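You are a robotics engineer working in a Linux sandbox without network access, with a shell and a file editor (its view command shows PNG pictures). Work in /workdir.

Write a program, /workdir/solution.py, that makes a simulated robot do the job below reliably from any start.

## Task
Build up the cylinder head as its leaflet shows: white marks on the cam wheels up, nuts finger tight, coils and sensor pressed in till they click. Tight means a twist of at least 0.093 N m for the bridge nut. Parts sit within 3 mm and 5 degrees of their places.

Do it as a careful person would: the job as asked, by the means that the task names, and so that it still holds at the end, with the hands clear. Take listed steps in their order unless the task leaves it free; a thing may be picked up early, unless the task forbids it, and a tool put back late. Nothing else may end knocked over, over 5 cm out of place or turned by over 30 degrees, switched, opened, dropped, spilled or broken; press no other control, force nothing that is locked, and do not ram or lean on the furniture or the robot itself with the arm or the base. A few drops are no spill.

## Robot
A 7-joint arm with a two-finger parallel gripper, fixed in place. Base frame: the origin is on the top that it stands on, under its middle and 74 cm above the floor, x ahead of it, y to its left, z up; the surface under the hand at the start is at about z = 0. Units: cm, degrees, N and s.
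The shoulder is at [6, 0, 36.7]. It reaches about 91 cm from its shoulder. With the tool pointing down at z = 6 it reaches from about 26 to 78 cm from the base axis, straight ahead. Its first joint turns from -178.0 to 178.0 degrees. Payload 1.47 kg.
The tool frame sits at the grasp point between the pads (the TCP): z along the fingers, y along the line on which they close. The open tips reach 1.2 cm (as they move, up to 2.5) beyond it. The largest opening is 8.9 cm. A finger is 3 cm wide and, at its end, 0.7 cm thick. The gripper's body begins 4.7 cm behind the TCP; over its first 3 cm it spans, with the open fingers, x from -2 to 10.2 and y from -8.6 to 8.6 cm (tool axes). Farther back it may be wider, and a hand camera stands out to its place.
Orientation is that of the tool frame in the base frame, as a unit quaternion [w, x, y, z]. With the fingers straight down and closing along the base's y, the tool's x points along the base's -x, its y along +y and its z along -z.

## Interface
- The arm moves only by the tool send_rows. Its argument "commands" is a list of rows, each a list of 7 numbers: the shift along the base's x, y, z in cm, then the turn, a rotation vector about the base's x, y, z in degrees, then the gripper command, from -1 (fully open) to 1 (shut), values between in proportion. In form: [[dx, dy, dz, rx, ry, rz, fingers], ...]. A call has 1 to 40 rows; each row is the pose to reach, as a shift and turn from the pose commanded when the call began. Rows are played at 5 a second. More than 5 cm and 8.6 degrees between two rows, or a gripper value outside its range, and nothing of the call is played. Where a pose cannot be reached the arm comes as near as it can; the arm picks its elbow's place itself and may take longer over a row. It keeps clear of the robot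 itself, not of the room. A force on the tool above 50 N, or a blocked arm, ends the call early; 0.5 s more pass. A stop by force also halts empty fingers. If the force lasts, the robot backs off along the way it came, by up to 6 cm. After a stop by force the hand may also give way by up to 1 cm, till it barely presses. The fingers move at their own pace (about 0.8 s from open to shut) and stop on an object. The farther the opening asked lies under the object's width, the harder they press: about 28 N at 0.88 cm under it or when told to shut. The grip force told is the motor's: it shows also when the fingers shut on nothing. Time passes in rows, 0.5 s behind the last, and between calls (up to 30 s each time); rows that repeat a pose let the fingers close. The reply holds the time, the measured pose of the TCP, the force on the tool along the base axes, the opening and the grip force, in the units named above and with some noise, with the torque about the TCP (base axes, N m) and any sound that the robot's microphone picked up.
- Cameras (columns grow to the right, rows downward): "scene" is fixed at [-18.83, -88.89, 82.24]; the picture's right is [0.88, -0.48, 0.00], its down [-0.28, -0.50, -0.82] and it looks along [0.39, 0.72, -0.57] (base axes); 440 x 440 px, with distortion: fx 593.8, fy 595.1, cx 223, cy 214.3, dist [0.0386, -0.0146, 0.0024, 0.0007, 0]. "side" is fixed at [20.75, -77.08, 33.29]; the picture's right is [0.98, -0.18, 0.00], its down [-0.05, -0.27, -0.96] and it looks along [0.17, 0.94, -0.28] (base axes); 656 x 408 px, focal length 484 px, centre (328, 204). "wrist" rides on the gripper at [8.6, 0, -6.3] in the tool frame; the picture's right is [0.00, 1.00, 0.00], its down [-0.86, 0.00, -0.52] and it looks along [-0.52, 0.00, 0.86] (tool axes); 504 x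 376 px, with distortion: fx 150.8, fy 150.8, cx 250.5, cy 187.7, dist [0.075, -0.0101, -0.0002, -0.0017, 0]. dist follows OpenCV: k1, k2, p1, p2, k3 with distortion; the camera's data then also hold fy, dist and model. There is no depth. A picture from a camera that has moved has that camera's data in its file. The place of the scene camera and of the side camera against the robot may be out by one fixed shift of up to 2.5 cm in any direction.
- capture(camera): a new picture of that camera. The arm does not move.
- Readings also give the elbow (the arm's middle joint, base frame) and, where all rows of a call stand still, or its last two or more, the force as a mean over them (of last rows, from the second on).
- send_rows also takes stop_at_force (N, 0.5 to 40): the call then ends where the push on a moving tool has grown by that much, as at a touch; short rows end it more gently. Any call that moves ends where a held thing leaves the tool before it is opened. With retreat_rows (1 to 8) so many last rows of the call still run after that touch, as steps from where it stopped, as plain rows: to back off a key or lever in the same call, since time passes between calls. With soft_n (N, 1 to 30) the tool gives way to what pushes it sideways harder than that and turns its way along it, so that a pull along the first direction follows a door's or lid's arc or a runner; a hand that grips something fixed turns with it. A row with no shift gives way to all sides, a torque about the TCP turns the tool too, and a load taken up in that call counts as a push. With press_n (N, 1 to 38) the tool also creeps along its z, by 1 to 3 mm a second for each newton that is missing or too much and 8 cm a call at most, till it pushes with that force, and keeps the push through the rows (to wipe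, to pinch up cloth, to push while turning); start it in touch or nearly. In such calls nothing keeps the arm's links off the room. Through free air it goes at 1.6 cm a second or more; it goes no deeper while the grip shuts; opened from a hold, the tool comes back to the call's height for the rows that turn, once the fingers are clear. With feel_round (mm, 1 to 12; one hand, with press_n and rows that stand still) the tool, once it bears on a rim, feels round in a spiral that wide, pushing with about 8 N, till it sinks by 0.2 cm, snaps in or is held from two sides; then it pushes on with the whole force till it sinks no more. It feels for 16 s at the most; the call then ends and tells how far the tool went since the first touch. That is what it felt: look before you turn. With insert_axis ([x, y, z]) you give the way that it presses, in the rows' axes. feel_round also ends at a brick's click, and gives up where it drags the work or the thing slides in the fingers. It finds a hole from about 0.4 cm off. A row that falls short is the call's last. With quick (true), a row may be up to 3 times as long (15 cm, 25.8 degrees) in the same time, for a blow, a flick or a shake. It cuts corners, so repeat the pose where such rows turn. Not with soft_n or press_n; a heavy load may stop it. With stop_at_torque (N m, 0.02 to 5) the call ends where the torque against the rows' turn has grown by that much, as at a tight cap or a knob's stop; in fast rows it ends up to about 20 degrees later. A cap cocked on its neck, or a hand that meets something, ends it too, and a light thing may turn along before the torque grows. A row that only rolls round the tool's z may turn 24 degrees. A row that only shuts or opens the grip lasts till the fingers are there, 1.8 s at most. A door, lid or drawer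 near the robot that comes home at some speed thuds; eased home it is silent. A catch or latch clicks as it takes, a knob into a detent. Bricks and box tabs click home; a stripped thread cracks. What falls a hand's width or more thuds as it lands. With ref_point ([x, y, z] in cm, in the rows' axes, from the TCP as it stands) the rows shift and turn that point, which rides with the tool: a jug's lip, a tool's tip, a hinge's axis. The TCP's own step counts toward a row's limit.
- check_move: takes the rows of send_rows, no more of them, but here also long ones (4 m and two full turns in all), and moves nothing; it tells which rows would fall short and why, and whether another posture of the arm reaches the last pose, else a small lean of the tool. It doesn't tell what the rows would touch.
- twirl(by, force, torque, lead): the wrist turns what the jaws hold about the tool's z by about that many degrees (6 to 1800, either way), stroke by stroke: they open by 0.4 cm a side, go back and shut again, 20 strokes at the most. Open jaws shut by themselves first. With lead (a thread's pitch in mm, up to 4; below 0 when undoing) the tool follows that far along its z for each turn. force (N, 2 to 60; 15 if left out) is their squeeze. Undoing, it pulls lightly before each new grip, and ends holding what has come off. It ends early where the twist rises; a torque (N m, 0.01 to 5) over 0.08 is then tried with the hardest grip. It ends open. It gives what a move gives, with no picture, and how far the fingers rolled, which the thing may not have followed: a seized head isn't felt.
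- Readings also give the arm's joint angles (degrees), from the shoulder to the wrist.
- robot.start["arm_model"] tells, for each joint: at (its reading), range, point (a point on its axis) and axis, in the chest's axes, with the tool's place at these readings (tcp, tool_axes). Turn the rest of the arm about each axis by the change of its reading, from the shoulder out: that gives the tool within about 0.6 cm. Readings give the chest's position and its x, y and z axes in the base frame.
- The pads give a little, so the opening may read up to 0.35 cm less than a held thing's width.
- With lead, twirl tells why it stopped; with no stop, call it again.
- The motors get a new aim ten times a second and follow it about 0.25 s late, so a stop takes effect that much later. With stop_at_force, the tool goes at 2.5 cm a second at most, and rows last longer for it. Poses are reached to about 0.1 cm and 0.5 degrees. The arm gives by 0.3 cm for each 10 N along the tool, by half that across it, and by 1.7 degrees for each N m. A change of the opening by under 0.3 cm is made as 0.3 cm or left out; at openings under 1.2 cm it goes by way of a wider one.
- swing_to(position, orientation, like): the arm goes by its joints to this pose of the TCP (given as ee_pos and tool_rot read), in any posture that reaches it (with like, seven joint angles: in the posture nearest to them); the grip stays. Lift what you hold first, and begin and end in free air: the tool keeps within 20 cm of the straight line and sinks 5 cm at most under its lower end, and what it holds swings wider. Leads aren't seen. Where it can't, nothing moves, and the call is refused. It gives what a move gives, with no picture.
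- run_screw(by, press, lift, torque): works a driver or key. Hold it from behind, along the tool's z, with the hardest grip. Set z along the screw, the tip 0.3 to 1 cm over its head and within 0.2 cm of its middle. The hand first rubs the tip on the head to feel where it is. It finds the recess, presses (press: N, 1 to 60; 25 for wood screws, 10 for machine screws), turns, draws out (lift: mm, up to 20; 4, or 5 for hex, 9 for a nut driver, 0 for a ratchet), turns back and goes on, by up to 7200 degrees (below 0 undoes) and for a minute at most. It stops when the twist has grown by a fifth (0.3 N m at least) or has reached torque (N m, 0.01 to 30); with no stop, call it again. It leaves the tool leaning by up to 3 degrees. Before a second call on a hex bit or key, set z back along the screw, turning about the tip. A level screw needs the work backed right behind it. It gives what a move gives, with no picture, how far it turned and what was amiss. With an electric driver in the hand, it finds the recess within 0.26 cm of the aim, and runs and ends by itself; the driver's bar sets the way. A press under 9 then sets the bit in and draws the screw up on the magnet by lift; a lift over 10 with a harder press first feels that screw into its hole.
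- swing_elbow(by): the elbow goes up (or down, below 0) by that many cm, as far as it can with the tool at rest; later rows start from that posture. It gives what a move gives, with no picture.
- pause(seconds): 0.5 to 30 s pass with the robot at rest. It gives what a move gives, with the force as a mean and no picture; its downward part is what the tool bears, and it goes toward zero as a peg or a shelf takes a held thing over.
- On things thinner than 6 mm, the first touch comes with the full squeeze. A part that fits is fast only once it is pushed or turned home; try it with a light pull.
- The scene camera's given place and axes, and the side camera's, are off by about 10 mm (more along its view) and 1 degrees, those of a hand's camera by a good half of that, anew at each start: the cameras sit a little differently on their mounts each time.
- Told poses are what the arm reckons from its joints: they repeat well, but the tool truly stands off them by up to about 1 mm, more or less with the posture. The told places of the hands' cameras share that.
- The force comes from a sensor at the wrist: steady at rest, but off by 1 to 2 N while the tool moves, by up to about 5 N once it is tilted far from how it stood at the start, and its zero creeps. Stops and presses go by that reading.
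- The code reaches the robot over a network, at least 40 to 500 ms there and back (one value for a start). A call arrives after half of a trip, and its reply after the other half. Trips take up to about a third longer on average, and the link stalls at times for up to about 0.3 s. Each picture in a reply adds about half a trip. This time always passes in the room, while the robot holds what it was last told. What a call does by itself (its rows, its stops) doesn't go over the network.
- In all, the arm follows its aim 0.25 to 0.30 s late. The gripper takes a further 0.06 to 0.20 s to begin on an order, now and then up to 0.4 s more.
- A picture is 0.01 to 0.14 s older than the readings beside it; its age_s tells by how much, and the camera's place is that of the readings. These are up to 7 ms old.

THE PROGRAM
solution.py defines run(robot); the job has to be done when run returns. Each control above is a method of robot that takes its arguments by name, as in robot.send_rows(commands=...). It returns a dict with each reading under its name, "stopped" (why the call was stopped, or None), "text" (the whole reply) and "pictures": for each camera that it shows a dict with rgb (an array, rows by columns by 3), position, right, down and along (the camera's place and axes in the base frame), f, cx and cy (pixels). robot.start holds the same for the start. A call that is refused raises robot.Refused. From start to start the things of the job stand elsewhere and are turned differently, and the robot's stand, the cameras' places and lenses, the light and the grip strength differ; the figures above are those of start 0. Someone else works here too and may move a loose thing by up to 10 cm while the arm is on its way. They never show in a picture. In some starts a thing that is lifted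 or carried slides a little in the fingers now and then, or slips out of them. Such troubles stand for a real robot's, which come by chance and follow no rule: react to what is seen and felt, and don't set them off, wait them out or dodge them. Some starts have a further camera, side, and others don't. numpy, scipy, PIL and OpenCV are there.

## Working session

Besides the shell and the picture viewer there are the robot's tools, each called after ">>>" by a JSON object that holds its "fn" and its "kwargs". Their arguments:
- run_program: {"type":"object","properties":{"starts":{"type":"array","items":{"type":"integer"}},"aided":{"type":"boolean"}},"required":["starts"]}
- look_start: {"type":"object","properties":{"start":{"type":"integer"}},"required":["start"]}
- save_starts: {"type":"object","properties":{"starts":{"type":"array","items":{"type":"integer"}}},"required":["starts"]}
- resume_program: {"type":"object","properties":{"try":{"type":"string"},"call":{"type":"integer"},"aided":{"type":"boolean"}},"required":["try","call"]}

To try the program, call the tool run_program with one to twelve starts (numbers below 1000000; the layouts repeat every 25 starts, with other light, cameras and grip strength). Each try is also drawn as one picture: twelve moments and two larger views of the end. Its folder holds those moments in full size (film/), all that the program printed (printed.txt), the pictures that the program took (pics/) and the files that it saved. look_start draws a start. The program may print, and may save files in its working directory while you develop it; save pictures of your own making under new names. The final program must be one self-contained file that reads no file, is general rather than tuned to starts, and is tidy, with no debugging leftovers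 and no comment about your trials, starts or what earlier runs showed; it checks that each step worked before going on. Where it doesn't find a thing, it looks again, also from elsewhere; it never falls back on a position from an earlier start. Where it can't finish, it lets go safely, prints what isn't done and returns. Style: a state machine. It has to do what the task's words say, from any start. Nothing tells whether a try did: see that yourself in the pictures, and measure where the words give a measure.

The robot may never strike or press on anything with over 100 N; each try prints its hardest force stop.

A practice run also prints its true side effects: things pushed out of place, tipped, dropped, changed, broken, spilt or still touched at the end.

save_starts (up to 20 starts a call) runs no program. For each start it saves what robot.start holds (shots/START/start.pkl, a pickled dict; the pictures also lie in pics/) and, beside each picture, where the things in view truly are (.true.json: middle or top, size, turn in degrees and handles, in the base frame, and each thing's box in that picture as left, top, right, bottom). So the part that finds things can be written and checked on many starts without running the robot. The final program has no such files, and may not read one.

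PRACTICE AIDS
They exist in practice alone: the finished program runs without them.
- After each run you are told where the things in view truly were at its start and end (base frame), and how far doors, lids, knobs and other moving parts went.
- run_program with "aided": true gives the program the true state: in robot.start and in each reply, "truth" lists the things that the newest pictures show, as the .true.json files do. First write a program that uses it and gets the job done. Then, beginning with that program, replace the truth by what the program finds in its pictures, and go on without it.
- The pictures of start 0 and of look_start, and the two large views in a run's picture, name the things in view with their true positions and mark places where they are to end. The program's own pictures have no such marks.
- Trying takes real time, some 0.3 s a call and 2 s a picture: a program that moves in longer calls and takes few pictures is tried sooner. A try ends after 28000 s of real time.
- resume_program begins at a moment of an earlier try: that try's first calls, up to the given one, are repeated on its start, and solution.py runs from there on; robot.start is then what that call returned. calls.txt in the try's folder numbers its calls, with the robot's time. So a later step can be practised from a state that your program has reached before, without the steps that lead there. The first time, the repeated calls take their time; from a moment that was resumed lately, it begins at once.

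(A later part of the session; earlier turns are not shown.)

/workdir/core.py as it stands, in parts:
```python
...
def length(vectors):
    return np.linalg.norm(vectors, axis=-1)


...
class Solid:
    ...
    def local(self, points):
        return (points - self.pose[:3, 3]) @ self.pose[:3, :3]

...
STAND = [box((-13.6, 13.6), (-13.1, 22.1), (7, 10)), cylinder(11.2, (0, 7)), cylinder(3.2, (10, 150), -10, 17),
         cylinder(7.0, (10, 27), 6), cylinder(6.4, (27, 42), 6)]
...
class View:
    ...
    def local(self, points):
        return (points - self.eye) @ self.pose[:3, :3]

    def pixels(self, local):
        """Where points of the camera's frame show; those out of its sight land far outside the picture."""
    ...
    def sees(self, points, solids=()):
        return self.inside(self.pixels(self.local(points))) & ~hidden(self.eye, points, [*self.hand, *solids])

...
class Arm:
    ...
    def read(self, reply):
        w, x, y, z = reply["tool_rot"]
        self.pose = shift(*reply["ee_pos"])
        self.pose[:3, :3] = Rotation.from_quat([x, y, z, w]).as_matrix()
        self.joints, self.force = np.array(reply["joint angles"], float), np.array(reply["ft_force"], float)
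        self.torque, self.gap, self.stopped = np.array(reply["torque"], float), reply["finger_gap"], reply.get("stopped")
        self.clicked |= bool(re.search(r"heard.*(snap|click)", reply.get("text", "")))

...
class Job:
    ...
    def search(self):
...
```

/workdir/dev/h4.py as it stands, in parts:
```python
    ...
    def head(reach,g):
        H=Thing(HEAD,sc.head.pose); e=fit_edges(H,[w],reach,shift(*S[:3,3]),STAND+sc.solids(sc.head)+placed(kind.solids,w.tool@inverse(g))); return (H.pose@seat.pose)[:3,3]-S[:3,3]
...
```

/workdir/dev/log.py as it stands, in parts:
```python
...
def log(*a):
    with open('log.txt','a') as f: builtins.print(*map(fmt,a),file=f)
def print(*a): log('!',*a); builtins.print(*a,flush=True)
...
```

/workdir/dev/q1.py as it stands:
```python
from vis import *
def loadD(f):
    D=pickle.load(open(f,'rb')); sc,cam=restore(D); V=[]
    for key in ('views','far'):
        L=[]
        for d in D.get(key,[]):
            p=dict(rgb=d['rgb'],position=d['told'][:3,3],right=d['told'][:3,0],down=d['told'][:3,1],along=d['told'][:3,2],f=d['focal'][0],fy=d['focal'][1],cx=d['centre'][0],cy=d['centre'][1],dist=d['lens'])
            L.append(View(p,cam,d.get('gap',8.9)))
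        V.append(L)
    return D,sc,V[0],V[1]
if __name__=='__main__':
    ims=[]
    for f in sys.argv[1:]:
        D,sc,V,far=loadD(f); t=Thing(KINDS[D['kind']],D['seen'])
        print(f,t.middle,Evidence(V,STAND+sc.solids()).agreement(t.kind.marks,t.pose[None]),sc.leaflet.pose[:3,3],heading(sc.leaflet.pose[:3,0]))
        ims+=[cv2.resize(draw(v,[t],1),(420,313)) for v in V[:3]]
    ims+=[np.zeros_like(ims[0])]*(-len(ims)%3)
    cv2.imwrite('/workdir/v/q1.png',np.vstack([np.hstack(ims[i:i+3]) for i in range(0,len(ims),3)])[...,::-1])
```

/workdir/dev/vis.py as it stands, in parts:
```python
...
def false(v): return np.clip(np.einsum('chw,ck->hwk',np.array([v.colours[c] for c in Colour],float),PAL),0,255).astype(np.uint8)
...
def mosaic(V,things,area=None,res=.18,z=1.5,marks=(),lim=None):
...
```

>>> {"fn": "run_program", "kwargs": {"starts": [68,69,70,71,72,73,74,102,105,109,113,117], "aided": true}}

```text
start 68: the program ran to its end; ended at 3165 s after 1988 calls; force stops 0; side effects: none; picture: runs/036_start68/film.png
truly, at the start (base frame, cm): cylinder head middle [29.8, 9.5, 6.3], turned -88.0 degrees; bucket tappet middle [22.8, -9.5, 1.3], turned -84.0 degrees; bucket tappet middle [31.5, -30.7, 1.3], turned 31.0 degrees; bucket tappet middle [27.7, -19.7, 1.3], turned -160.0 degrees; bucket tappet middle [28.6, -43.5, 1.3], turned -123.0 degrees; bucket tappet middle [29.5, -10.7, 1.3], turned -136.0 degrees; bucket tappet middle [50.8, -41.0, 1.3], turned -70.0 degrees; bucket tappet middle [12.4, -38.4, 1.3], turned 106.0 degrees; bucket tappet middle [51.4, -17.2, 1.3], turned 54.0 degrees; inlet camshaft middle [33.4, 40.5, 4.0], turned -90.0 degrees; exhaust camshaft middle [56.3, 47.1, 2.3], turned 95.0 degrees;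 bearing bridge middle [16.1, 43.8, 1.1], turned -155.0 degrees; bridge nut middle [25.7, -31.8, 0.7], turned 116.0 degrees; bridge nut middle [27.4, -37.9, 0.7], turned -102.0 degrees; bridge nut middle [23.5, -38.8, 0.7], turned 19.0 degrees; bridge nut middle [33.9, -17.4, 0.7], turned 54.0 degrees
truly, at the end (base frame, cm): cylinder head middle [29.8, 9.5, 6.3], turned -88.0 degrees; bucket tappet middle [34.1, 5.3, 6.7], turned -4.0 degrees; bucket tappet middle [25.2, 17.1, 6.7], turned 45.0 degrees; bucket tappet middle [25.6, 8.8, 6.7], turned -116.0 degrees; bucket tappet middle [33.8, 13.7, 6.7], turned 140.0 degrees; bucket tappet middle [34.0, 9.1, 6.7], turned -17.0 degrees; bucket tappet middle [25.7, 4.9, 6.7], turned 156.0 degrees; bucket tappet middle [33.6, 17.5, 6.7], turned -77.0 degrees; bucket tappet middle [25.4, 13.3, 6.7], turned 177.0 degrees; inlet camshaft middle [25.4, 13.1, 9.6], turned -88.0 degrees; exhaust camshaft middle [33.8, 13.4, 9.6], turned -88.0 degrees; bearing bridge middle [30.1, 1.8, 10.7], turned 92.0 degrees; bearing bridge middle [29.4, 20.7, 10.7], turned 92.0 degrees; bridge nut middle [35.9, 21.0, 12.4], turned -158.0 degrees; bridge nut middle [36.7, 2.0, 12.4], turned 64.0 degrees; bridge nut middle [22.7, 20.4, 12.4], turned -23.0 degrees
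push: the bridge was pushed out, to be gripped
push: the bridge was pushed out, to be gripped
The cylinder head is built up.

start 69: the program ran to its end; ended at 3387 s after 2116 calls; force stops 1, the hardest at 114 N; side effects: none; picture: runs/036_start69/film.png
truly, at the start (base frame, cm): cylinder head middle [27.2, 28.5, 6.3], turned -90.0 degrees; bucket tappet middle [35.0, 4.0, 1.3], turned 133.0 degrees; bucket tappet middle [42.5, -21.0, 1.3], turned 72.0 degrees; bucket tappet middle [7.1, -17.6, 1.3], turned 101.0 degrees; bucket tappet middle [42.0, 20.0, 1.3], turned -110.0 degrees; bucket tappet middle [35.2, -1.5, 1.3], turned -36.0 degrees; bucket tappet middle [22.9, -17.3, 1.3], turned -44.0 degrees; bucket tappet middle [54.3, 3.9, 1.3], turned -28.0 degrees; bucket tappet middle [30.0, -18.9, 1.3], turned 21.0 degrees; inlet camshaft middle [13.1, 71.2, 2.3], turned 11.0 degrees; exhaust camshaft middle [46.1, 66.3, 4.0], turned -100.0 degrees; bearing bridge middle [12.7, 48.2, 1.1], turned -87.0 degrees; bearing bridge middle [15.2, 57.2, 1.1], turned 59.0 degrees; bridge nut middle [43.3, 13.4, 0.7], turned 115.0 degrees; bridge nut middle [48.5, -3.0, 0.7], turned -81.0 degrees; bridge nut middle [34.6, -12.4, 0.7], turned -142.0 degrees
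truly, at the end (base frame, cm): cylinder head middle [27.1, 28.5, 6.3], turned -90.0 degrees; bucket tappet middle [23.0, 27.9, 6.7], turned 102.0 degrees; bucket tappet middle [22.9, 36.3, 6.7], turned -136.0 degrees; bucket tappet middle [31.3, 24.2, 6.7], turned -78.0 degrees; bucket tappet middle [31.3, 36.4, 6.7], turned -55.0 degrees; bucket tappet middle [31.3, 27.9, 6.7], turned 108.0 degrees; bucket tappet middle [22.9, 24.1, 6.7], turned 152.0 degrees; bucket tappet middle [22.9, 32.5, 6.7], turned 1.0 degrees; bucket tappet middle [31.3, 32.5, 6.7], turned 178.0 degrees; inlet camshaft middle [22.9, 32.2, 9.6], turned -90.0 degrees; exhaust camshaft middle [31.3, 32.2, 9.6], turned -90.0 degrees; bearing bridge middle [27.0, 39.7, 10.7], turned -90.0 degrees; bearing bridge middle [27.2, 20.8, 10.7], turned 90.0 degrees; bridge nut middle [33.8, 20.8, 12.4], turned 53.0 degrees; bridge nut middle [20.5, 39.7, 12.4], turned 82.0 degrees; bridge nut middle [20.6, 20.7, 12.4], turned 139.0 degrees
pick: the bridge was not gripped as planned
pick: the sensor is not where it was
The cylinder head is built up.

start 70: the program ran to its end; ended at 3535 s after 2225 calls; force stops 0; side effects: none; picture: runs/036_start70/film.png
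truly, at the start (base frame, cm): cylinder head middle [28.0, 18.3, 6.3], turned -90.0 degrees; bucket tappet middle [15.8, -29.9, 1.3], turned -35.0 degrees; bucket tappet middle [43.2, 16.1, 1.3], turned 62.0 degrees; bucket tappet middle [35.2, -13.5, 1.3], turned 8.0 degrees; bucket tappet middle [56.9, -6.1, 1.3], turned 50.0 degrees; bucket tappet middle [42.7, 2.6, 1.3], turned -174.0 degrees; bucket tappet middle [34.0, -5.4, 1.3], turned -158.0 degrees; bucket tappet middle [34.3, 1.8, 1.3], turned 173.0 degrees; bucket tappet middle [12.4, -23.7, 1.3], turned 79.0 degrees; inlet camshaft middle [30.8, 58.6, 4.0], turned -102.0 degrees; exhaust camshaft middle [53.7, 57.1, 2.3], turned 72.0 degrees; bearing bridge middle [30.5, 36.6, 1.1], turned -106.0 degrees; bearing bridge middle [4.7, 52.5, 1.1], turned -18.0 degrees; bridge nut middle [52.9, -20.8, 0.7], turned 132.0 degrees; bridge nut middle [27.0, -30.5, 0.7], turned 114.0 degrees; bridge nut middle [43.6, -31.2, 0.7], turned 156.0 degrees
truly, at the end (base frame, cm): cylinder head middle [28.0, 18.3, 6.3], turned -90.0 degrees; bucket tappet middle [23.8, 17.7, 6.7], turned -149.0 degrees; bucket tappet middle [23.8, 26.1, 6.7], turned 45.0 degrees; bucket tappet middle [32.2, 22.3, 6.7], turned 65.0 degrees; bucket tappet middle [23.8, 22.3, 6.7], turned -164.0 degrees; bucket tappet middle [32.2, 26.1, 6.7], turned -170.0 degrees; bucket tappet middle [23.8, 13.9, 6.7], turned -70.0 degrees; bucket tappet middle [32.2, 17.7, 6.7], turned 11.0 degrees; bucket tappet middle [32.2, 13.9, 6.7], turned -134.0 degrees; inlet camshaft middle [23.8, 22.1, 9.6], turned -90.0 degrees; exhaust camshaft middle [32.2, 22.0, 9.6], turned -90.0 degrees; bearing bridge middle [28.0, 10.6, 10.7], turned 90.0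 degrees; bearing bridge middle [28.0, 29.5, 10.7], turned -90.0 degrees; bridge nut middle [21.4, 10.5, 12.4], turned 139.0 degrees; bridge nut middle [34.6, 10.5, 12.4], turned -112.0 degrees; bridge nut middle [34.6, 29.5, 12.4], turned 23.0 degrees
push: the coil was pushed out, to be gripped
The cylinder head is built up.

start 71: the program ran to its end; ended at 3854 s after 2565 calls; force stops 0; side effects: none; picture: runs/036_start71/film.png
truly, at the start (base frame, cm): cylinder head middle [26.2, 19.8, 6.3], turned -91.0 degrees; bucket tappet middle [29.5, 2.8, 1.3], turned -92.0 degrees; bucket tappet middle [35.5, -0.7, 1.3], turned -142.0 degrees; bucket tappet middle [21.5, -16.0, 2.3], turned 90.0 degrees; bucket tappet middle [34.6, -20.5, 1.3], turned -134.0 degrees; bucket tappet middle [33.8, -10.2, 1.3], turned 148.0 degrees; bucket tappet middle [23.6, -35.8, 1.3], turned 49.0 degrees; bucket tappet middle [51.8, -5.1, 1.3], turned -86.0 degrees; bucket tappet middle [50.4, -27.7, 1.3], turned 162.0 degrees; inlet camshaft middle [31.8, 54.1, 4.0], turned -103.0 degrees; exhaust camshaft middle [53.7, 58.5, 2.3], turned -73.0 degrees; bearing bridge middle [7.6, 35.3, 1.1], turned -137.0 degrees; bearing bridge middle [15.3, 59.4, 1.1], turned 26.0 degrees; bridge nut middle [41.0, 22.5, 0.7], turned 62.0 degrees; bridge nut middle [14.9, 2.6, 0.7], turned -166.0 degrees; bridge nut middle [33.5, -15.1, 0.7], turned 107.0 degrees
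truly, at the end (base frame, cm): cylinder head middle [26.2, 19.8, 6.3], turned -91.0 degrees; bucket tappet middle [22.0, 19.3, 6.7], turned 78.0 degrees; bucket tappet middle [30.4, 23.7, 6.7], turned -66.0 degrees; bucket tappet middle [21.9, 15.5, 6.7], turned -126.0 degrees; bucket tappet middle [30.5, 27.6, 6.7], turned -131.0 degrees; bucket tappet middle [22.0, 23.9, 6.7], turned -126.0 degrees; bucket tappet middle [30.3, 15.4, 6.7], turned 119.0 degrees; bucket tappet middle [22.1, 27.7, 6.7], turned 97.0 degrees; bucket tappet middle [30.4, 19.2, 6.7], turned 103.0 degrees; inlet camshaft middle [22.0, 23.6, 9.6], turned -91.0 degrees; exhaust camshaft middle [30.4, 23.4, 9.6], turned -91.0 degrees; bearing bridge middle [26.3, 31.0, 10.7], turned 89.0 degrees; bearing bridge middle [26.0, 12.0, 10.7], turned -91.0 degrees; bridge nut middle [19.8, 31.1, 12.4], turned -175.0 degrees; bridge nut middle [19.5, 12.1, 12.4], turned -7.0 degrees; bridge nut middle [33.0, 30.9, 12.4], turned 21.0 degrees
carry: the arm was stopped: the held thing left the tool; the commanded pose is now the measured one
pick: the tappet is not where it was
pick: the arm was stopped: stopped in row 1: the held thing left the tool; the commanded pose is now the measured one
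examine: no tappet is where one seemed to be
examine: no tappet is where one seemed to be
examine: no tappet is where one seemed to be
examine: no tappet is where one seemed to be
The cylinder head is built up.

start 72: the program ran to its end; ended at 3068 s after 1895 calls; force stops 1, the hardest at 61 N; side effects: none; picture: runs/036_start72/film.png
truly, at the start (base frame, cm): cylinder head middle [33.0, 1.2, 6.3], turned -140.0 degrees; bucket tappet middle [-8.3, -25.5, 1.3], turned 175.0 degrees; bucket tappet middle [27.8, -22.7, 1.3], turned -111.0 degrees; bucket tappet middle [8.5, -18.5, 2.3], turned 39.0 degrees; bucket tappet middle [14.6, -35.3, 1.3], turned -13.0 degrees; bucket tappet middle [2.4, -32.9, 1.3], turned 91.0 degrees; bucket tappet middle [22.5, -24.7, 1.3], turned 136.0 degrees; bucket tappet middle [35.9, -46.2, 1.3], turned -88.0 degrees; bucket tappet middle [19.1, -31.3, 1.3], turned 148.0 degrees; inlet camshaft middle [67.8, 19.3, 4.0], turned -119.0 degrees; exhaust camshaft middle [75.9, 14.9, 4.0], turned -119.0 degrees; bearing bridge middle [55.8, 26.9, 1.1], turned -51.0 degrees; bearing bridge middle [44.2, 20.3, 1.1], turned 33.0 degrees; bridge nut middle [35.9, -22.4, 0.7], turned -152.0 degrees; bridge nut middle [33.8, -17.8, 0.7], turned -21.0 degrees; bridge nut middle [40.5, -19.7, 0.7], turned 126.0 degrees
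truly, at the end (base frame, cm): cylinder head middle [33.0, 1.2, 6.3], turned -140.0 degrees; bucket tappet middle [35.2, -2.4, 6.7], turned -134.0 degrees; bucket tappet middle [38.7, 0.5, 6.7], turned 171.0 degrees; bucket tappet middle [32.3, -4.8, 6.7], turned 13.0 degrees; bucket tappet middle [36.3, 9.5, 6.7], turned 60.0 degrees; bucket tappet middle [33.4, 7.0, 6.7], turned -170.0 degrees; bucket tappet middle [29.8, 4.1, 6.7], turned -120.0 degrees; bucket tappet middle [26.9, 1.7, 6.7], turned 77.0 degrees; bucket tappet middle [41.7, 3.0, 6.7], turned -116.0 degrees; inlet camshaft middle [33.1, 6.8, 9.6], turned -140.0 degrees; exhaust camshaft middle [38.5, 0.4, 9.6], turned -140.0 degrees; bearing bridge middle [26.9, -3.7, 10.7], turned -141.0 degrees; bearing bridge middle [41.5, 8.4, 10.7], turned -140.0 degrees; bridge nut middle [45.8, 3.3, 12.4], turned -161.0 degrees; bridge nut middle [22.7, 1.4, 12.4], turned 155.0 degrees; bridge nut middle [31.1, -8.8, 12.4], turned 21.0 degrees
The cylinder head is built up.

start 73: the program ran to its end; ended at 3763 s after 2555 calls; force stops 0; side effects: none; picture: runs/036_start73/film.png
truly, at the start (base frame, cm): cylinder head middle [34.4, 14.1, 6.3], turned 92.0 degrees; bucket tappet middle [18.9, 9.4, 1.3], turned -10.0 degrees; bucket tappet middle [27.5, -2.4, 1.3], turned 29.0 degrees; bucket tappet middle [5.8, -32.7, 1.3], turned -33.0 degrees; bucket tappet middle [33.1, -30.3, 1.3], turned -56.0 degrees; bucket tappet middle [37.0, -8.6, 1.3], turned 169.0 degrees; bucket tappet middle [33.6, -38.1, 1.3], turned -177.0 degrees; bucket tappet middle [46.5, -43.7, 1.3], turned 48.0 degrees; bucket tappet middle [28.5, -36.8, 1.3], turned -1.0 degrees; inlet camshaft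 middle [31.7, 42.9, 4.0], turned -99.0 degrees; exhaust camshaft middle [52.0, 48.4, 2.3], turned 71.0 degrees; bearing bridge middle [22.1, 40.5, 1.1], turned 0.0 degrees; bearing bridge middle [11.9, 34.3, 1.1], turned 144.0 degrees; bridge nut middle [38.6, -1.8, 0.7], turned -130.0 degrees; bridge nut middle [13.6, -41.7, 0.7], turned 101.0 degrees; bridge nut middle [22.8, -6.9, 0.7], turned 4.0 degrees
truly, at the end (base frame, cm): cylinder head middle [34.4, 14.0, 6.3], turned 92.0 degrees; bucket tappet middle [38.4, 18.6, 6.7], turned 46.0 degrees; bucket tappet middle [30.2, 14.5, 6.7], turned -43.0 degrees; bucket tappet middle [30.6, 6.1, 6.7], turned 17.0 degrees; bucket tappet middle [38.8, 10.2, 6.7], turned -145.0 degrees; bucket tappet middle [30.0, 18.3, 6.7], turned -44.0 degrees; bucket tappet middle [38.9, 6.4, 6.7], turned 12.0 degrees; inlet camshaft middle [38.8, 10.5, 9.6], turned 92.0 degrees; exhaust camshaft middle [30.4, 10.2, 9.6], turned 92.0 degrees; bearing bridge middle [34.9, 2.8, 10.7], turned -88.0 degrees; bearing bridge middle [34.1, 21.8, 10.7], turned 93.0 degrees; bridge nut middle [40.7, 22.1, 12.4], turned -34.0 degrees; bridge nut middle [41.5, 3.1, 12.4], turned -164.0 degrees; bridge nut middle [27.5, 21.6, 12.4], turned 50.0 degrees; bridge nut middle [28.3, 2.6, 12.4], turned -124.0 degrees; ignition coil middle [35.6, -18.5, 1.3], turned 148.0 degrees
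pick: the arm was stopped: stopped in row 4: the held thing left the tool; the commanded pose is now the measured one
pick: the arm was stopped: stopped in row 4: the held thing left the tool; the commanded pose is now the measured one
examine: no coil is where one seemed to be
examine: no coil is where one seemed to be
examine: no coil is where one seemed to be
Not done: not fitted: coil, sensor

start 74: the program ran to its end; ended at 3755 s after 1986 calls; force stops 0; side effects: none; picture: runs/036_start74/film.png
truly, at the start (base frame, cm): cylinder head middle [27.5, 23.8, 6.3], turned -78.0 degrees; bucket tappet middle [37.7, 4.7, 1.3], turned 107.0 degrees; bucket tappet middle [35.0, -22.1, 1.3], turned 119.0 degrees; bucket tappet middle [26.5, -30.5, 1.3], turned 166.0 degrees; bucket tappet middle [9.7, -28.2, 1.3], turned -71.0 degrees; bucket tappet middle [36.0, -30.3, 1.3], turned -109.0 degrees; bucket tappet middle [35.1, -13.1, 1.3], turned 67.0 degrees; bucket tappet middle [44.3, 10.2, 1.3], turned -91.0 degrees; bucket tappet middle [21.3, 3.1, 1.3], turned 169.0 degrees; inlet camshaft middle [20.5, 58.1, 2.3], turned 0.0 degrees; exhaust camshaft middle [51.1, 63.1, 2.2], turned 140.0 degrees; bearing bridge middle [12.8, 50.2, 1.1], turned -74.0 degrees; bridge nut middle [46.5, -32.7, 0.7], turned -25.0 degrees; bridge nut middle [29.2, 6.7, 0.7], turned 44.0 degrees; bridge nut middle [49.8, -19.0, 0.7], turned -11.0 degrees; bridge nut middle [24.0, -29.8, 0.7], turned -13.0 degrees
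truly, at the end (base frame, cm): cylinder head middle [27.6, 23.7, 6.3], turned -78.0 degrees; bucket tappet middle [23.6, 22.3, 6.7], turned 122.0 degrees; bucket tappet middle [22.7, 26.8, 6.7], turned 52.0 degrees; bucket tappet middle [30.8, 28.5, 6.7], turned 149.0 degrees; bucket tappet middle [24.3, 18.5, 6.7], turned -36.0 degrees; bucket tappet middle [21.9, 30.5, 6.7], turned -92.0 degrees; bucket tappet middle [31.8, 24.0, 6.7], turned 32.0 degrees; bucket tappet middle [30.1, 32.2, 6.7], turned -97.0 degrees; bucket tappet middle [32.5, 20.3, 6.7], turned -85.0 degrees; inlet camshaft middle [22.7, 26.4, 9.6], turned -78.0 degrees; exhaust camshaft middle [30.9, 28.2, 9.6], turned -78.0 degrees; bearing bridge middle [25.3, 34.7, 10.7], turned 102.0 degrees; bearing bridge middle [29.2, 16.1, 10.7], turned 102.0 degrees; bridge nut middle [31.8, 36.0, 12.4], turned 20.0 degrees; bridge nut middle [22.7, 14.8, 12.4], turned -150.0 degrees; bridge nut middle [18.8, 33.4, 12.4], turned 49.0 degrees
push: the coil was pushed out, to be gripped
push: the coil lies differently
push: the coil was pushed out, to be gripped
The cylinder head is built up.

start 102: the program ran to its end; ended at 2257 s after 1613 calls; force stops 0; side effects: none; picture: runs/036_start102/film.png
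truly, at the start (base frame, cm): cylinder head middle [35.1, 4.5, 6.3], turned -45.0 degrees; bucket tappet middle [45.4, -7.6, 1.3], turned -143.0 degrees; bucket tappet middle [54.3, -6.1, 1.3], turned 136.0 degrees; bucket tappet middle [69.3, -20.4, 1.3], turned -164.0 degrees; bucket tappet middle [34.8, -16.4, 1.3], turned 101.0 degrees; bucket tappet middle [53.8, 7.1, 1.3], turned -29.0 degrees; bucket tappet middle [58.0, -9.4, 1.3], turned 35.0 degrees; bucket tappet middle [65.7, -33.2, 1.3], turned -113.0 degrees; bucket tappet middle [82.3, -21.6, 1.3], turned -108.0 degrees; inlet camshaft middle [6.0, 31.1, 4.0], turned -29.0 degrees; exhaust camshaft middle [10.5, 39.2, 4.0], turned -29.0 degrees; bearing bridge middle [17.8, 11.8, 1.1], turned 124.0 degrees; bearing bridge middle [20.3, 47.4, 1.1], turned 55.0 degrees; bridge nut middle [57.4, -38.6, 0.7], turned 20.0 degrees; bridge nut middle [83.9, -12.2, 0.7], turned -146.0 degrees; bridge nut middle [51.4, -2.6, 0.7], turned 94.0 degrees
truly, at the end (base frame, cm): cylinder head middle [35.1, 4.5, 6.3], turned -45.0 degrees; bucket tappet middle [26.7, 7.0, 6.7], turned -139.0 degrees; bucket tappet middle [29.3, 4.3, 6.7], turned 25.0 degrees; bucket tappet middle [38.6, 7.0, 6.7], turned -87.0 degrees; bucket tappet middle [35.3, 10.2, 6.7], turned -68.0 degrees; bucket tappet middle [32.6, 12.9, 6.7], turned 93.0 degrees; bucket tappet middle [32.6, 1.1, 6.7], turned 135.0 degrees; bucket tappet middle [35.3, -1.6, 6.7], turned -34.0 degrees; bucket tappet middle [41.2, 4.3, 6.7], turned -144.0 degrees; inlet camshaft middle [29.5, 4.1, 9.6], turned -45.0 degrees; exhaust camshaft middle [35.5, 10.1, 9.6], turned -45.0 degrees; bearing bridge middle [17.2, 13.7, 1.1], turned 130.0 degrees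; bearing bridge middle [27.2, 12.4, 10.7], turned 135.0 degrees; bridge nut middle [57.4, -38.6, 0.7], turned 20.0 degrees; bridge nut middle [83.9, -12.2, 0.7], turned -146.0 degrees; bridge nut middle [51.4, -2.6, 0.7], turned 94.0 degrees
push: the bridge was pushed out, to be gripped
push: the bridge was pushed out, to be gripped
examine: no bridge is where one seemed to be
examine: no bridge is where one seemed to be
pick: the bridge is not where it was
examine: no bridge is where one seemed to be
examine: no bridge is where one seemed to be
examine: no bridge is where one seemed to be
Not done: not fitted: bridge, nut, nut, nut, nut, coil, coil, sensor

start 105: the program ran to its end; ended at 2658 s after 1602 calls; force stops 0; side effects: none; picture: runs/036_start105/film.png
truly, at the start (base frame, cm): cylinder head middle [28.0, 28.3, 6.3], turned -90.0 degrees; bucket tappet middle [20.0, 12.5, 1.3], turned -76.0 degrees; bucket tappet middle [32.7, 7.9, 1.3], turned -74.0 degrees; bucket tappet middle [17.6, -19.8, 1.3], turned 91.0 degrees; bucket tappet middle [35.1, 2.1, 1.3], turned -107.0 degrees; bucket tappet middle [40.8, 18.5, 1.3], turned -87.0 degrees; bucket tappet middle [27.5, 0.0, 2.3], turned 90.0 degrees; bucket tappet middle [23.5, -21.0, 1.3], turned -34.0 degrees; bucket tappet middle [42.4, 13.5, 1.3], turned -91.0 degrees; inlet camshaft middle [29.8, 60.6, 2.3], turned 88.0 degrees; exhaust camshaft middle [42.8, 68.2, 4.0], turned -83.0 degrees; bearing bridge middle [17.0, 53.4, 1.1], turned -136.0 degrees; bearing bridge middle [13.9, 73.1, 1.1], turned 59.0 degrees; bridge nut middle [59.4, 5.5, 0.7], turned 12.0 degrees; bridge nut middle [25.8, 12.5, 0.7], turned -125.0 degrees; bridge nut middle [51.4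, -14.7, 0.7], turned -78.0 degrees
truly, at the end (base frame, cm): cylinder head middle [28.0, 28.3, 6.3], turned -90.0 degrees; bucket tappet middle [32.2, 23.9, 6.7], turned -5.0 degrees; bucket tappet middle [32.2, 32.3, 6.7], turned 33.0 degrees; bucket tappet middle [32.2, 27.7, 6.7], turned 153.0 degrees; bucket tappet middle [23.9, 32.3, 6.7], turned -55.0 degrees; bucket tappet middle [23.9, 36.1, 6.7], turned 48.0 degrees; bucket tappet middle [23.8, 23.9, 6.7], turned 175.0 degrees; bucket tappet middle [23.8, 27.7, 6.7], turned 90.0 degrees; bucket tappet middle [32.2, 36.1, 6.7], turned -90.0 degrees; inlet camshaft middle [23.8, 32.0, 9.6], turned -90.0 degrees; exhaust camshaft middle [32.2, 32.0, 9.6], turned -90.0 degrees; bearing bridge middle [28.1, 39.4, 10.7], turned 90.0 degrees; bearing bridge middle [28.1, 20.4, 10.7], turned 90.0 degrees; bridge nut middle [34.6, 39.5, 12.4], turned 169.0 degrees; bridge nut middle [34.6, 20.5, 12.4], turned 123.0 degrees; bridge nut middle [21.4, 39.5, 12.4], turned -63.0 degrees
pick: the tappet is out of reach
choose: the nut cannot be taken to its seat
choose: the nut cannot be taken to its seat
choose: the nut cannot be taken to its seat
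choose: the nut cannot be taken to its seat
choose: the nut cannot be taken to its seat
Not done: not fitted: nut, coil, coil, sensor

start 109: the program ran to its end; ended at 3532 s after 2249 calls; force stops 0; side effects: none; picture: runs/036_start109/film.png
truly, at the start (base frame, cm): cylinder head middle [28.0, 23.3, 6.3], turned -90.0 degrees; bucket tappet middle [42.8, 14.7, 1.3], turned 60.0 degrees; bucket tappet middle [34.5, 3.9, 1.3], turned -15.0 degrees; bucket tappet middle [14.6, 9.2, 1.3], turned 163.0 degrees; bucket tappet middle [31.0, -28.3, 1.3], turned 113.0 degrees; bucket tappet middle [58.6, -1.0, 1.3], turned 81.0 degrees; bucket tappet middle [35.6, -22.1, 1.3], turned 58.0 degrees; bucket tappet middle [33.7, -4.4, 1.3], turned 73.0 degrees; bucket tappet middle [36.6, -29.9, 1.3], turned 131.0 degrees; inlet camshaft middle [19.4, 41.7, 2.3], turned -178.0 degrees; exhaust camshaft middle [49.4, 58.6, 2.8], turned -160.0 degrees; bearing bridge middle [2.5, 59.2, 1.1], turned -52.0 degrees; bearing bridge middle [22.4, 58.7, 1.1], turned -15.0 degrees; bridge nut middle [25.3, -23.6, 0.7], turned 175.0 degrees; bridge nut middle [7.9, -20.6, 0.7], turned 128.0 degrees; bridge nut middle [47.7, -24.6, 0.7], turned 151.0 degrees
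truly, at the end (base frame, cm): cylinder head middle [28.0, 23.4, 6.3], turned -90.0 degrees; bucket tappet middle [32.2, 31.2, 6.7], turned -172.0 degrees; bucket tappet middle [32.2, 22.7, 6.7], turned -1.0 degrees; bucket tappet middle [23.8, 27.4, 6.7], turned -62.0 degrees; bucket tappet middle [23.8, 22.7, 6.7], turned -115.0 degrees; bucket tappet middle [32.2, 27.3, 6.7], turned 159.0 degrees; bucket tappet middle [23.8, 18.9, 6.7], turned 146.0 degrees; bucket tappet middle [23.8, 31.2, 6.7], turned -79.0 degrees; inlet camshaft middle [23.8, 27.0, 9.6], turned -90.0 degrees; exhaust camshaft middle [32.2, 27.0, 9.6], turned -90.0 degrees; bearing bridge middle [28.0, 34.6, 10.7], turned -90.0 degrees; bearing bridge middle [27.9, 15.6, 10.7], turned -90.0 degrees; bridge nut middle [34.6, 34.6, 12.4], turned 79.0 degrees; bridge nut middle [21.4, 15.6, 12.4], turned 159.0 degrees; bridge nut middle [34.6, 15.6, 12.4], turned 144.0 degrees; bridge nut middle [21.4, 34.6, 12.4], turned -158.0 degrees
pick: the tappet is not where it was
push: the sensor is not where it was
push: the sensor was pushed out, to be gripped
push: the sensor was pushed out, to be gripped
choose: the sensor cannot be taken to its seat
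choose: the sensor cannot be taken to its seat
choose: the sensor cannot be taken to its seat
choose: the sensor cannot be taken to its seat
Not done: not fitted: sensor

start 113: the program ran to its end; ended at 3287 s after 2032 calls; force stops 0; side effects: none; picture: runs/036_start113/film.png
truly, at the start (base frame, cm): cylinder head middle [28.0, -11.7, 6.3], turned -90.0 degrees; bucket tappet middle [35.1, -28.7, 1.3], turned -100.0 degrees; bucket tappet middle [34.8, -49.1, 1.3], turned -33.0 degrees; bucket tappet middle [35.5, -41.4, 1.3], turned -26.0 degrees; bucket tappet middle [50.4, -59.9, 1.3], turned -15.0 degrees; bucket tappet middle [8.8, -57.5, 1.3], turned -8.0 degrees; bucket tappet middle [50.2, -47.3, 1.3], turned -140.0 degrees; bucket tappet middle [29.3, -65.1, 1.3], turned 130.0 degrees; bucket tappet middle [27.6, -57.4, 1.3], turned -5.0 degrees; inlet camshaft middle [33.6, 23.0, 4.0], turned -90.0 degrees; exhaust camshaft middle [42.8, 23.0, 4.0], turned -90.0 degrees; bearing bridge middle [16.2, 12.1, 1.1], turned -154.0 degrees; bearing bridge middle [14.9, 33.4, 1.1], turned -153.0 degrees; bridge nut middle [21.9, -58.8, 0.7], turned 93.0 degrees; bridge nut middle [40.0, -29.5, 0.7], turned -34.0 degrees; bridge nut middle [44.1, -59.1, 0.7], turned -159.0 degrees
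truly, at the end (base frame, cm): cylinder head middle [28.0, -11.7, 6.3], turned -90.0 degrees; bucket tappet middle [23.8, -3.9, 6.7], turned 120.0 degrees; bucket tappet middle [23.8, -7.7, 6.7], turned 17.0 degrees; bucket tappet middle [32.2, -3.9, 6.7], turned 120.0 degrees; bucket tappet middle [32.2, -16.1, 6.7], turned 121.0 degrees; bucket tappet middle [32.2, -7.7, 6.7], turned 83.0 degrees; bucket tappet middle [32.2, -12.3, 6.7], turned 173.0 degrees; bucket tappet middle [23.8, -16.1, 6.7], turned -151.0 degrees; bucket tappet middle [23.8, -12.3, 6.7], turned 52.0 degrees; inlet camshaft middle [23.8, -8.1, 9.6], turned -90.0 degrees; exhaust camshaft middle [32.2, -8.0, 9.6], turned -90.0 degrees; bearing bridge middle [28.0, -0.5, 10.7], turned 90.0 degrees; bearing bridge middle [28.0, -19.5, 10.7], turned 90.0 degrees; bridge nut middle [34.6, -0.5, 12.4], turned -113.0 degrees; bridge nut middle [21.4, -0.5, 12.4], turned -131.0 degrees; bridge nut middle [21.4, -19.5, 12.4], turned 52.0 degrees
push: the bridge was pushed out, to be gripped
push: the bridge was pushed out, to be gripped
The cylinder head is built up.

start 117: the program ran to its end; ended at 4263 s after 2436 calls; force stops 0; side effects: none; picture: runs/036_start117/film.png
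truly, at the start (base frame, cm): cylinder head middle [28.0, 8.3, 6.3], turned -90.0 degrees; bucket tappet middle [42.3, -0.5, 1.3], turned 143.0 degrees; bucket tappet middle [34.5, -32.0, 1.3], turned 1.0 degrees; bucket tappet middle [36.9, -37.9, 1.3], turned 23.0 degrees; bucket tappet middle [46.8, -40.7, 1.3], turned 110.0 degrees; bucket tappet middle [43.9, -8.6, 1.3], turned -166.0 degrees; bucket tappet middle [34.6, -15.1, 1.3], turned -129.0 degrees; bucket tappet middle [34.6, -23.9, 1.3], turned 158.0 degrees; bucket tappet middle [20.4, -42.5, 1.3], turned 1.0 degrees; inlet camshaft middle [32.3, 47.1, 4.0], turned -85.0 degrees; exhaust camshaft middle [41.5, 47.9, 4.0], turned -85.0 degrees; bearing bridge middle [8.9, 38.9, 1.1], turned -93.0 degrees; bearing bridge middle [15.8, 25.2, 1.1], turned -94.0 degrees; bridge nut middle [40.2, 13.0, 0.7], turned 8.0 degrees; bridge nut middle [43.6, 18.7, 0.7], turned -86.0 degrees; bridge nut middle [52.4, -30.0, 0.7], turned 9.0 degrees
truly, at the end (base frame, cm): cylinder head middle [28.0, 8.3, 6.3], turned -90.0 degrees; bucket tappet middle [23.8, 7.7, 6.7], turned -123.0 degrees; bucket tappet middle [23.8, 16.1, 6.7], turned -170.0 degrees; bucket tappet middle [32.2, 7.7, 6.7], turned -99.0 degrees; bucket tappet middle [32.2, 3.9, 6.7], turned -113.0 degrees; bucket tappet middle [23.8, 12.3, 6.7], turned -21.0 degrees; bucket tappet middle [23.8, 3.9, 6.7], turned -168.0 degrees; bucket tappet middle [32.2, 12.3, 6.7], turned 12.0 degrees; bucket tappet middle [32.2, 16.1, 6.7], turned 149.0 degrees; inlet camshaft middle [23.8, 11.9, 9.6], turned -90.0 degrees; exhaust camshaft middle [32.2, 12.0, 9.6], turned -90.0 degrees; bearing bridge middle [28.0, 19.5, 10.7], turned -90.0 degrees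; bearing bridge middle [28.1, 0.5, 10.7], turned -90.0 degrees; bridge nut middle [34.6, 19.5, 12.4], turned -38.0 degrees; bridge nut middle [21.4, 19.5, 12.4], turned -103.0 degrees; bridge nut middle [21.4, 0.5, 12.4], turned 80.0 degrees
pick: the tappet is not where it was
insert: the tappet slid in the fingers
carry: the arm was stopped: the held thing left the tool; the commanded pose is now the measured one
push: the bridge was pushed out, to be gripped
The cylinder head is built up.
```

```bash
cd /workdir/runs; grep -n -B12 -A6 'passed its limit' 036_start69/log.txt | cut -c1-230; echo ------; grep -n -B8 -A4 'passed its limit' 036_start72/log.txt | cut -c1-230
```

```text
491-  hand ref 1704 0.78 3.00 
492-CARRY #1707 t2751 cpu73 m208
493-  hand now 1709 0.83 3.00 
494-    refused swing_to it found no way there; nothing moved
495-INSERT #1715 t2763 cpu75 m208
496-  hand now 1717 0.75 3.00 
497-  hand now 1721 0.77 3.00 
498-  head 0.44 [-0.08 -0.10 -0.25] T[-0.05 -0.06 0.05]t0
499-  lowered True 0.40 [0.10 0.20 0.20] 3.00
500-PRESS #1732 t2791 cpu75 m208
501-  top -0.59 [0.00 0.40 0.20]
502-    ['heard: snap'] send_rows 1751
503:    stopped send_rows 1751 stopped in row 7: the force on the tool passed its limit at 114 N (the readings are from after the stop); the commanded pose is now the measured one [27.1 34.4 18.96] 0.97
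504-  push [0.09 0.07 0.01] [-0.90 -1.50 4.00] True (array([ 0.05,  0.07, -0.07]), array([ 0.2,  0.9, 26.5]))
505-CHECK #1753 t2834 cpu75 m208
506-  head 0.51 [-0.05 -0.08 -0.25] T[-0.05 -0.06 0.05]t0
507-  check 1 0.64 [-0.03 0.09 0.24] 0.00 
508-READ_MARKS #1755 t2835 cpu75 m208
509-  mark in -0.25 0.82 tilt0
------
493-INSERT #1659 t2704 cpu73 m229
494-  hand now 1661 0.58 3.00 
495-  hand now 1665 0.52 3.00 
496-  head 0.70 [0.02 0.09 -0.15] T[-0.09 -0.04 0.05]t0
497-  lowered True 0.15 [-0.90 0.50 1.50] 3.00
498-PRESS #1676 t2733 cpu73 m229
499-  top -0.44 [-0.80 0.30 0.80]
500-    ['heard: snap'] send_rows 1692
501:    stopped send_rows 1692 stopped in row 7: the force on the tool passed its limit at 61 N (the readings are from after the stop); the commanded pose is now the measured one [31.1 -0.36 18.89] 0.00
502-  push [-0.08 -0.03 -0.12] [-1.60 0.30 2.20] True (array([ 0.11, -0.04, -0.04]), array([-2. , -0.4, 24.9]))
503-CHECK #1694 t2769 cpu73 m229
504-  head 0.60 [-0.08 0.04 -0.13] T[-0.09 -0.04 0.05]t0
505-  check 1 0.67 [-0.03 0.01 0.34] 0.00 
```

```bash
cd /workdir/runs && n=$(grep -n 'plan 16' 036_start73/log.txt | head -1 | cut -d: -f1); tail -n +$n 036_start73/log.txt | grep -v '^CHOOSE\|^RECOVER' | cut -c1-200 | head -90
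```

```text
  plan 16 coil [52.9 -26.6 1.34] STAGE t87 h0.0 4.52 w 2.00 lean 3 3
PICK #1819 t2775 cpu88 m210
  confirm 0.51 0.84 [52.7 -26.2 1.34] [-0.14 0.37 0.00] 
  confirm 0.56 0.62 [52.9 -26.5 1.34] [0.15 -0.28 0.00] 
  shut 1.92 2.00 [-0.04 -0.07 -0.03] [0.20 -0.10 0.10]
  hand ref 1838 0.58 1.92 
CARRY #1841 t2808 cpu89 m210
  hand now 1843 0.60 1.92 
SET_DOWN #1848 t2816 cpu89 m210
  hand now 1852 0.35 SLID [0.06 -0.05 -0.48] [-0.72 -0.53 -0.02] 1.92 
  down [0.06 0.01 0.03] stopped in row 13: the force on the tool changed by as much as was asked; the commanded pose now lies on the row's line, as far along as the tool got
  plan 16 coil [11.83 44.2 1.34]  3.02 w 3.00 lean 27 60
PICK #1862 t2836 cpu90 m210
  confirm 0.71 1.00 [11.86 44.3 1.34] [0.04 0.16 0.00] 
  confirm 0.62 1.00 [11.83 44.3 1.34] [-0.03 -0.07 0.00] 
  shut 2.92 3.00 [0.04 0.04 -0.05] [0.20 -0.30 -0.80]
  hand ref 1882 0.60 2.92 
CARRY #1885 t2868 cpu90 m210
  hand now 1887 0.67 2.92 
INSERT #1890 t2875 cpu90 m210
  hand now 1892 0.45 2.92 
  hand now 1896 0.51 2.92 
  head 0.50 [0.10 -0.03 -0.01] T[-0.06 -0.01 0.05]t0
  lowered True 4.06 [-0.10 -0.60 0.00] 2.92
  felt round 0.07 [0.12 0.05] [-0.60 -0.80 0.60] stopped in row 6: it sank and bears again, or is held from two sides; the commanded pose is now the measured one
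  lowered True 0.07 [-0.60 -0.80 0.60] 2.92
PRESS #1907 t2901 cpu91 m210
  top -0.45 [0.10 -0.20 0.30]
    ['heard: snap'] send_rows 1921
  push [-0.02 -0.03 -0.13] [-2.40 -1.70 20.8] True (array([ 0.08,  0.01, -0.03]), array([-2.4, -1.7, 20.8]))
CHECK #1923 t2932 cpu91 m210
  head 0.60 [0.04 -0.04 -0.17] T[-0.06 -0.01 0.05]t0
  check 1 0.70 [0.03 0.02 0.19] 0.00 
READ_MARKS #1925 t2933 cpu91 m210
  mark in -1.28 0.67 tilt2
  mark ex 1.61 0.93 tilt1
TURN_CAM #1934 t2944 cpu91 m210
  mark ex 0.96 0.88 tilt1
  wheel 6.28 [-0.20 -0.20 -0.40] 15.00
READ_MARKS #1953 t2967 cpu91 m210
  mark in -1.61 0.65 tilt2
  mark ex 1.39 0.95 tilt1
TURN_CAM #1962 t2978 cpu91 m210
  mark in -1.67 0.85 tilt2
  wheel 6.28 [-0.20 0.00 -0.40] 0.00
READ_MARKS #1981 t3000 cpu92 m210
  mark in -0.44 0.67 tilt1
  mark ex 1.47 0.94 tilt1
SEARCH #1990 t3012 cpu92 m210
  scene 14 tap:0.86 coi:0.80 cam:0.70 inl:1.00 exh:1.00 sen:0.65 coi:0.37 bri:1.00 tap:1.00 nut:1.00
EXAMINE #2036 t3072 cpu95 m210
  first 2.37 0.28 [-0.07 -0.34 0.00]
  examined coil 2 tilt 4.39 score 0.28 [28.2 0.90 8.68] 
! examine: no coil is where one seemed to be
SEARCH #2056 t3104 cpu98 m210
  scene 5 tap:0.86 coi:0.80 cam:0.70 inl:1.00 exh:1.00 sen:0.65 coi:1.00(-1) bri:1.00 tap:1.00 nut:1.00
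SEARCH #2073 t3125 cpu99 m210
  scene 13 tap:0.86 coi:0.80 cam:0.70 inl:1.00 exh:1.00 sen:0.65 coi:1.00(-1) bri:1.00 tap:1.00 nut:1.00
SEARCH #2100 t3156 cpu101 m210
  scene 27 tap:0.86 coi:0.80 cam:0.70 inl:1.00 exh:1.00 sen:0.65 coi:1.00(-1) bri:1.00 tap:1.00 nut:1.00
SEARCH #2146 t3211 cpu106 m210
  scene 28 tap:0.86 coi:0.80 cam:0.70 inl:1.00 exh:1.00 sen:0.65 coi:0.36 bri:1.00 tap:1.00 nut:1.00
EXAMINE #2191 t3274 cpu110 m210
  first 0.00 0.05 [0.44 -0.14 0.00]
  examined coil 5 tilt 0.23 score 0.04 [-8.74 -47.9 7.80] 
! examine: no coil is where one seemed to be
SEARCH #2236 t3345 cpu115 m210
  scene 5 tap:0.86 coi:0.80 cam:0.70 inl:1.00 exh:1.00 sen:0.65 coi:0.35 bri:1.00 tap:1.00 nut:1.00
EXAMINE #2252 t3365 cpu116 m210
  first 3.95 0.32 [0.47 0.41 -0.06]
  examined coil 2 tilt 1.37 score 0.26 [28.9 1.77 6.78] 
! examine: no coil is where one seemed to be
SEARCH #2271 t3392 cpu117 m210
  scene 5 tap:0.86 coi:0.80 cam:0.70 inl:1.00 exh:1.00 sen:0.65 coi:1.00(-1) bri:1.00 tap:1.00 nut:1.00
SEARCH #2288 t3415 cpu118 m210
  scene 13 tap:0.86 coi:0.80 cam:0.70 inl:1.00 exh:1.00 sen:0.65 coi:1.00(-1) bri:1.00 tap:1.00 nut:1.00
SEARCH #2315 t3448 cpu121 m210
  scene 27 tap:0.86 coi:0.80 cam:0.70 inl:1.00 exh:1.00 sen:0.65 coi:1.00(-1) bri:1.00 tap:1.00 nut:1.00
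SEARCH #2361 t3504 cpu126 m210
  scene 28 tap:0.86 coi:0.80 cam:0.70 inl:1.00 exh:1.00 sen:0.65 coi:1.00(-1) bri:1.00 tap:1.00 nut:1.00
SEARCH #2407 t3562 cpu130 m210
  scene 28 tap:0.86 coi:0.80 cam:0.70 inl:1.00 exh:1.00 sen:0.65 coi:1.00(-1) bri:1.00 tap:1.00 nut:1.00
SEARCH #2457 t3630 cpu134 m211
  scene 28 tap:0.86 coi:0.80 cam:0.70 inl:1.00 exh:1.00 sen:0.65 coi:1.00(-1) bri:1.00 tap:1.00 nut:1.00
SEARCH #2504 t3698 cpu138 m211
  scene 28 tap:0.86 coi:0.80 cam:0.70 inl:1.00 exh:1.00 sen:0.65 coi:1.00(-1) bri:1.00 tap:1.00 nut:1.00
FINISH #2551 t3758 cpu142 m215
! Not done: not fitted: coil, sensor
```

```bash
cd /workdir/runs && cat > ../dev/s1.py <<'E'
import glob,re
for d in sorted(glob.glob('0[23]*_start*')):
    try: L=open(d+'/log.txt').read().split('\n')
    except: continue
    out=[]
    for i,l in enumerate(L):
        if l.startswith('  plan 1'): seat=l.split()[1]
        if l.startswith('  push ['):
            m=re.search(r'array\(\[([^\]]*)\]\), array\(\[([^\]]*)\]',l); f=m.group(2).split(',')[-1].strip() if m else '?'
            st=re.search(r'limit at (\d+)',L[i-1]); z=l.split(']')[0].split()[-1]; fa=l.split(']')[1].split()[-1]
            out.append(f'{seat}:{f}>{fa} z{z}'+(f' !!{st.group(1)}' if st else '')+('' if 'True' in l else ' NO'))
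    if out: print(d,' | '.join(out))
E
python3 ../dev/s1.py; grep -n -i 'snap' 036_start69/calls.txt | head; sed -n 1745,1753p 036_start69/calls.txt | cut -c1-250
```

```text
032_start61 16:21.3>21.3 z-0.13 | 17:19.8>19.80 z-0.16 | 18:16.3>16.30 z-0.17
032_start62 16:34.1>34.1 z-0.12 | 17:18.6>18.60 z-0.10 | 18:23.3>23.3 z-0.12
032_start63 16:27.2>27.2 z-0.13 | 17:16.9>16.90 z-0.14 | 18:23.2>23.2 z-0.15
032_start64 16:19.7>19.70 z-0.13 | 17:27.3>27.3 z-0.16 | 18:29.4>29.4 z-0.11
032_start65 16:22.>22.0 z-0.14 | 17:26.2>26.2 z-0.15 | 18:23.8>23.8 z-0.14
032_start66 16:23.5>23.5 z-0.12 | 17:16.9>16.90 z-0.11 | 18:20.3>20.3 z-0.12
032_start67 16:21.7>21.7 z-0.15 | 17:25.6>25.6 z-0.14 | 18:15.4>15.40 z-0.16
033_start76 16:23.9>23.9 z-0.17 | 17:22.3>22.3 z-0.10 | 18:20.4>20.4 z-0.10
033_start78 16:20.5>20.5 z-0.12 | 17:27.1>27.1 z-0.12 | 18:27.9>27.9 z-0.16
033_start79 16:22.9>22.9 z-0.13 | 17:22.3>22.3 z-0.12 | 18:15.2>15.20 z-0.12
033_start81 16:26.2>26.2 z-0.14 | 17:25.5>25.5 z-0.14 | 18:18.1>18.10 z-0.12
033_start82 16:21.1>21.1 z-0.13 | 17:28.4>28.4 z-0.13 | 18:30.1>30.1 z-0.18
033_start83 16:23.>23.0 z-0.13 | 17:24.>24.0 z-0.14 | 18:23.3>23.3 z-0.15
033_start84 16:19.5>19.50 z-0.10 | 17:17.4>17.40 z-0.14 | 18:29.7>29.7 z-0.15
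033_start85 16:25.7>25.7 z-0.13 | 17:28.6>28.6 z-0.15 | 18:29.1>29.1 z-0.14
036_start109 16:20.1>20.1 z-0.12 | 17:26.4>26.4 z-0.14
036_start113 16:25.1>25.1 z-0.13 | 17:25.1>25.1 z-0.11 | 18:24.2>24.2 z-0.14
036_start117 16:23.>23.0 z-0.08 | 17:26.8>26.8 z-0.12 | 18:18.8>18.80 z-0.11
036_start68 16:16.6>16.60 z-0.12 | 17:22.3>22.3 z-0.13 | 18:27.5>27.5 z-0.12
036_start69 16:26.5>4.00 z0.01 !!114 | 17:20.8>20.8 z-0.13 | 18:26.1>26.1 z-0.12
036_start70 16:18.8>18.80 z-0.12 | 17:14.3>14.30 z-0.12 | 18:23.>23.0 z-0.14
036_start71 16:30.8>30.8 z-0.15 | 17:27.5>27.5 z-0.13 | 18:19.5>19.50 z-0.12
036_start72 16:32.2>32.2 z-0.12 | 17:24.9>2.20 z-0.12 !!61 | 18:21.1>21.1 z-0.17
036_start73 16:20.8>20.8 z-0.13
036_start74 16:19.5>19.50 z-0.15 | 17:18.2>18.20 z-0.14 | 18:26.5>26.5 z-0.12
1745 2818.7 s send_rows
1746 2820.8 s send_rows
1747 2822.8 s send_rows
1748 2824.9 s send_rows
1749 2827.0 s send_rows
1750 2829.1 s send_rows
1751 2831.5 s send_rows
1752 2833.2 s send_rows
1753 2834.1 s send_rows
```

```bash
cd /workdir/dev && grep -n 'scene' ../runs/036_start73/log.txt | head -5; ls ../runs/036_start73/views*; cat > r10.py <<'E'
from q1 import *
d,n,x,y=sys.argv[1],sys.argv[2],float(sys.argv[3]),float(sys.argv[4]); m=np.array([x,y,1.2])
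D,sc,V,_=loadD(f'../runs/{d}/views{n}.pkl')
print([(t.kind.name,t.middle,round(t.score,2)) for t in sc.loose])
ims=[mosaic(V,sc.loose,None,.08,lim=(m[:2]-16,m[:2]+16),marks=[m])[:400,:400]]
vs=sorted([v for v in V if v.sees(m[None],STAND+sc.head.solids+sc.leaflet.solids)[0]],key=lambda v:length(v.eye-m))
for v in vs[:3]:
    p=v.pixels(v.local(m)).astype(int); c=lambda im:cv2.resize(cv2.copyMakeBorder(im,50,50,50,50,0)[p[1]:p[1]+100,p[0]:p[0]+100],(400,400),interpolation=cv2.INTER_CUBIC)
    ims+=[c(v.rgb),c(false(v))]
ims+=[np.zeros_like(ims[0])]*(8-len(ims))
cv2.imwrite('/workdir/v/q1.png',np.vstack([np.hstack(ims[:4]),np.hstack(ims[4:])])[...,::-1])
E
OMP_NUM_THREADS=1 python3 r10.py 036_start73 2146 35.6 -18.5
```

```text
3:  scene 26 tap:0.86 coi:0.80 cam:0.70 inl:0.68 exh:0.72 sen:0.65 coi:0.75(-1) bri:0.81 tap:0.80 nut:0.74
106:  scene 5 tap:0.86 coi:0.80 cam:0.70 inl:0.68 exh:0.72 sen:0.65 coi:0.75(-1) bri:0.81 tap:0.64 nut:0.74
163:  scene 5 tap:0.86 coi:0.80 cam:0.70 inl:0.68 exh:0.72 sen:0.65 coi:0.75(-1) bri:0.81 tap:0.89 nut:0.74
271:  scene 5 tap:0.86 coi:0.80 cam:0.70 inl:1.00 exh:1.00 sen:0.65 coi:0.75(-1) bri:0.84 tap:1.00 nut:0.74
564:  scene 14 tap:0.86 coi:0.80 cam:0.70 inl:1.00 exh:1.00 sen:0.65 coi:0.37 bri:1.00 tap:1.00 nut:1.00
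../runs/036_start73/views2036.pkl
../runs/036_start73/views2073.pkl
../runs/036_start73/views2100.pkl
../runs/036_start73/views2146.pkl
../runs/036_start73/views2191.pkl
../runs/036_start73/views2252.pkl
../runs/036_start73/views2288.pkl
../runs/036_start73/views2315.pkl
../runs/036_start73/views2361.pkl
../runs/036_start73/views2407.pkl
../runs/036_start73/views2457.pkl
../runs/036_start73/views2504.pkl
../runs/036_start73/views2551.pkl
../runs/036_start73/views362.pkl
../runs/036_start73/views566.pkl
../runs/036_start73/views88.pkl
../runs/036_start73/views922.pkl
[('tappet tray', array([ 24.48, -23.12,   0.75]), np.float64(0.86)), ('coil board', array([ 42.49, -23.14,   1.8 ]), np.float64(0.8)), ('camshaft rack', array([35.99, 40.13,  2.  ]), np.float64(0.7)), ('sensor', array([ 33.06, -18.45,   1.97]), np.float64(0.65))]
```

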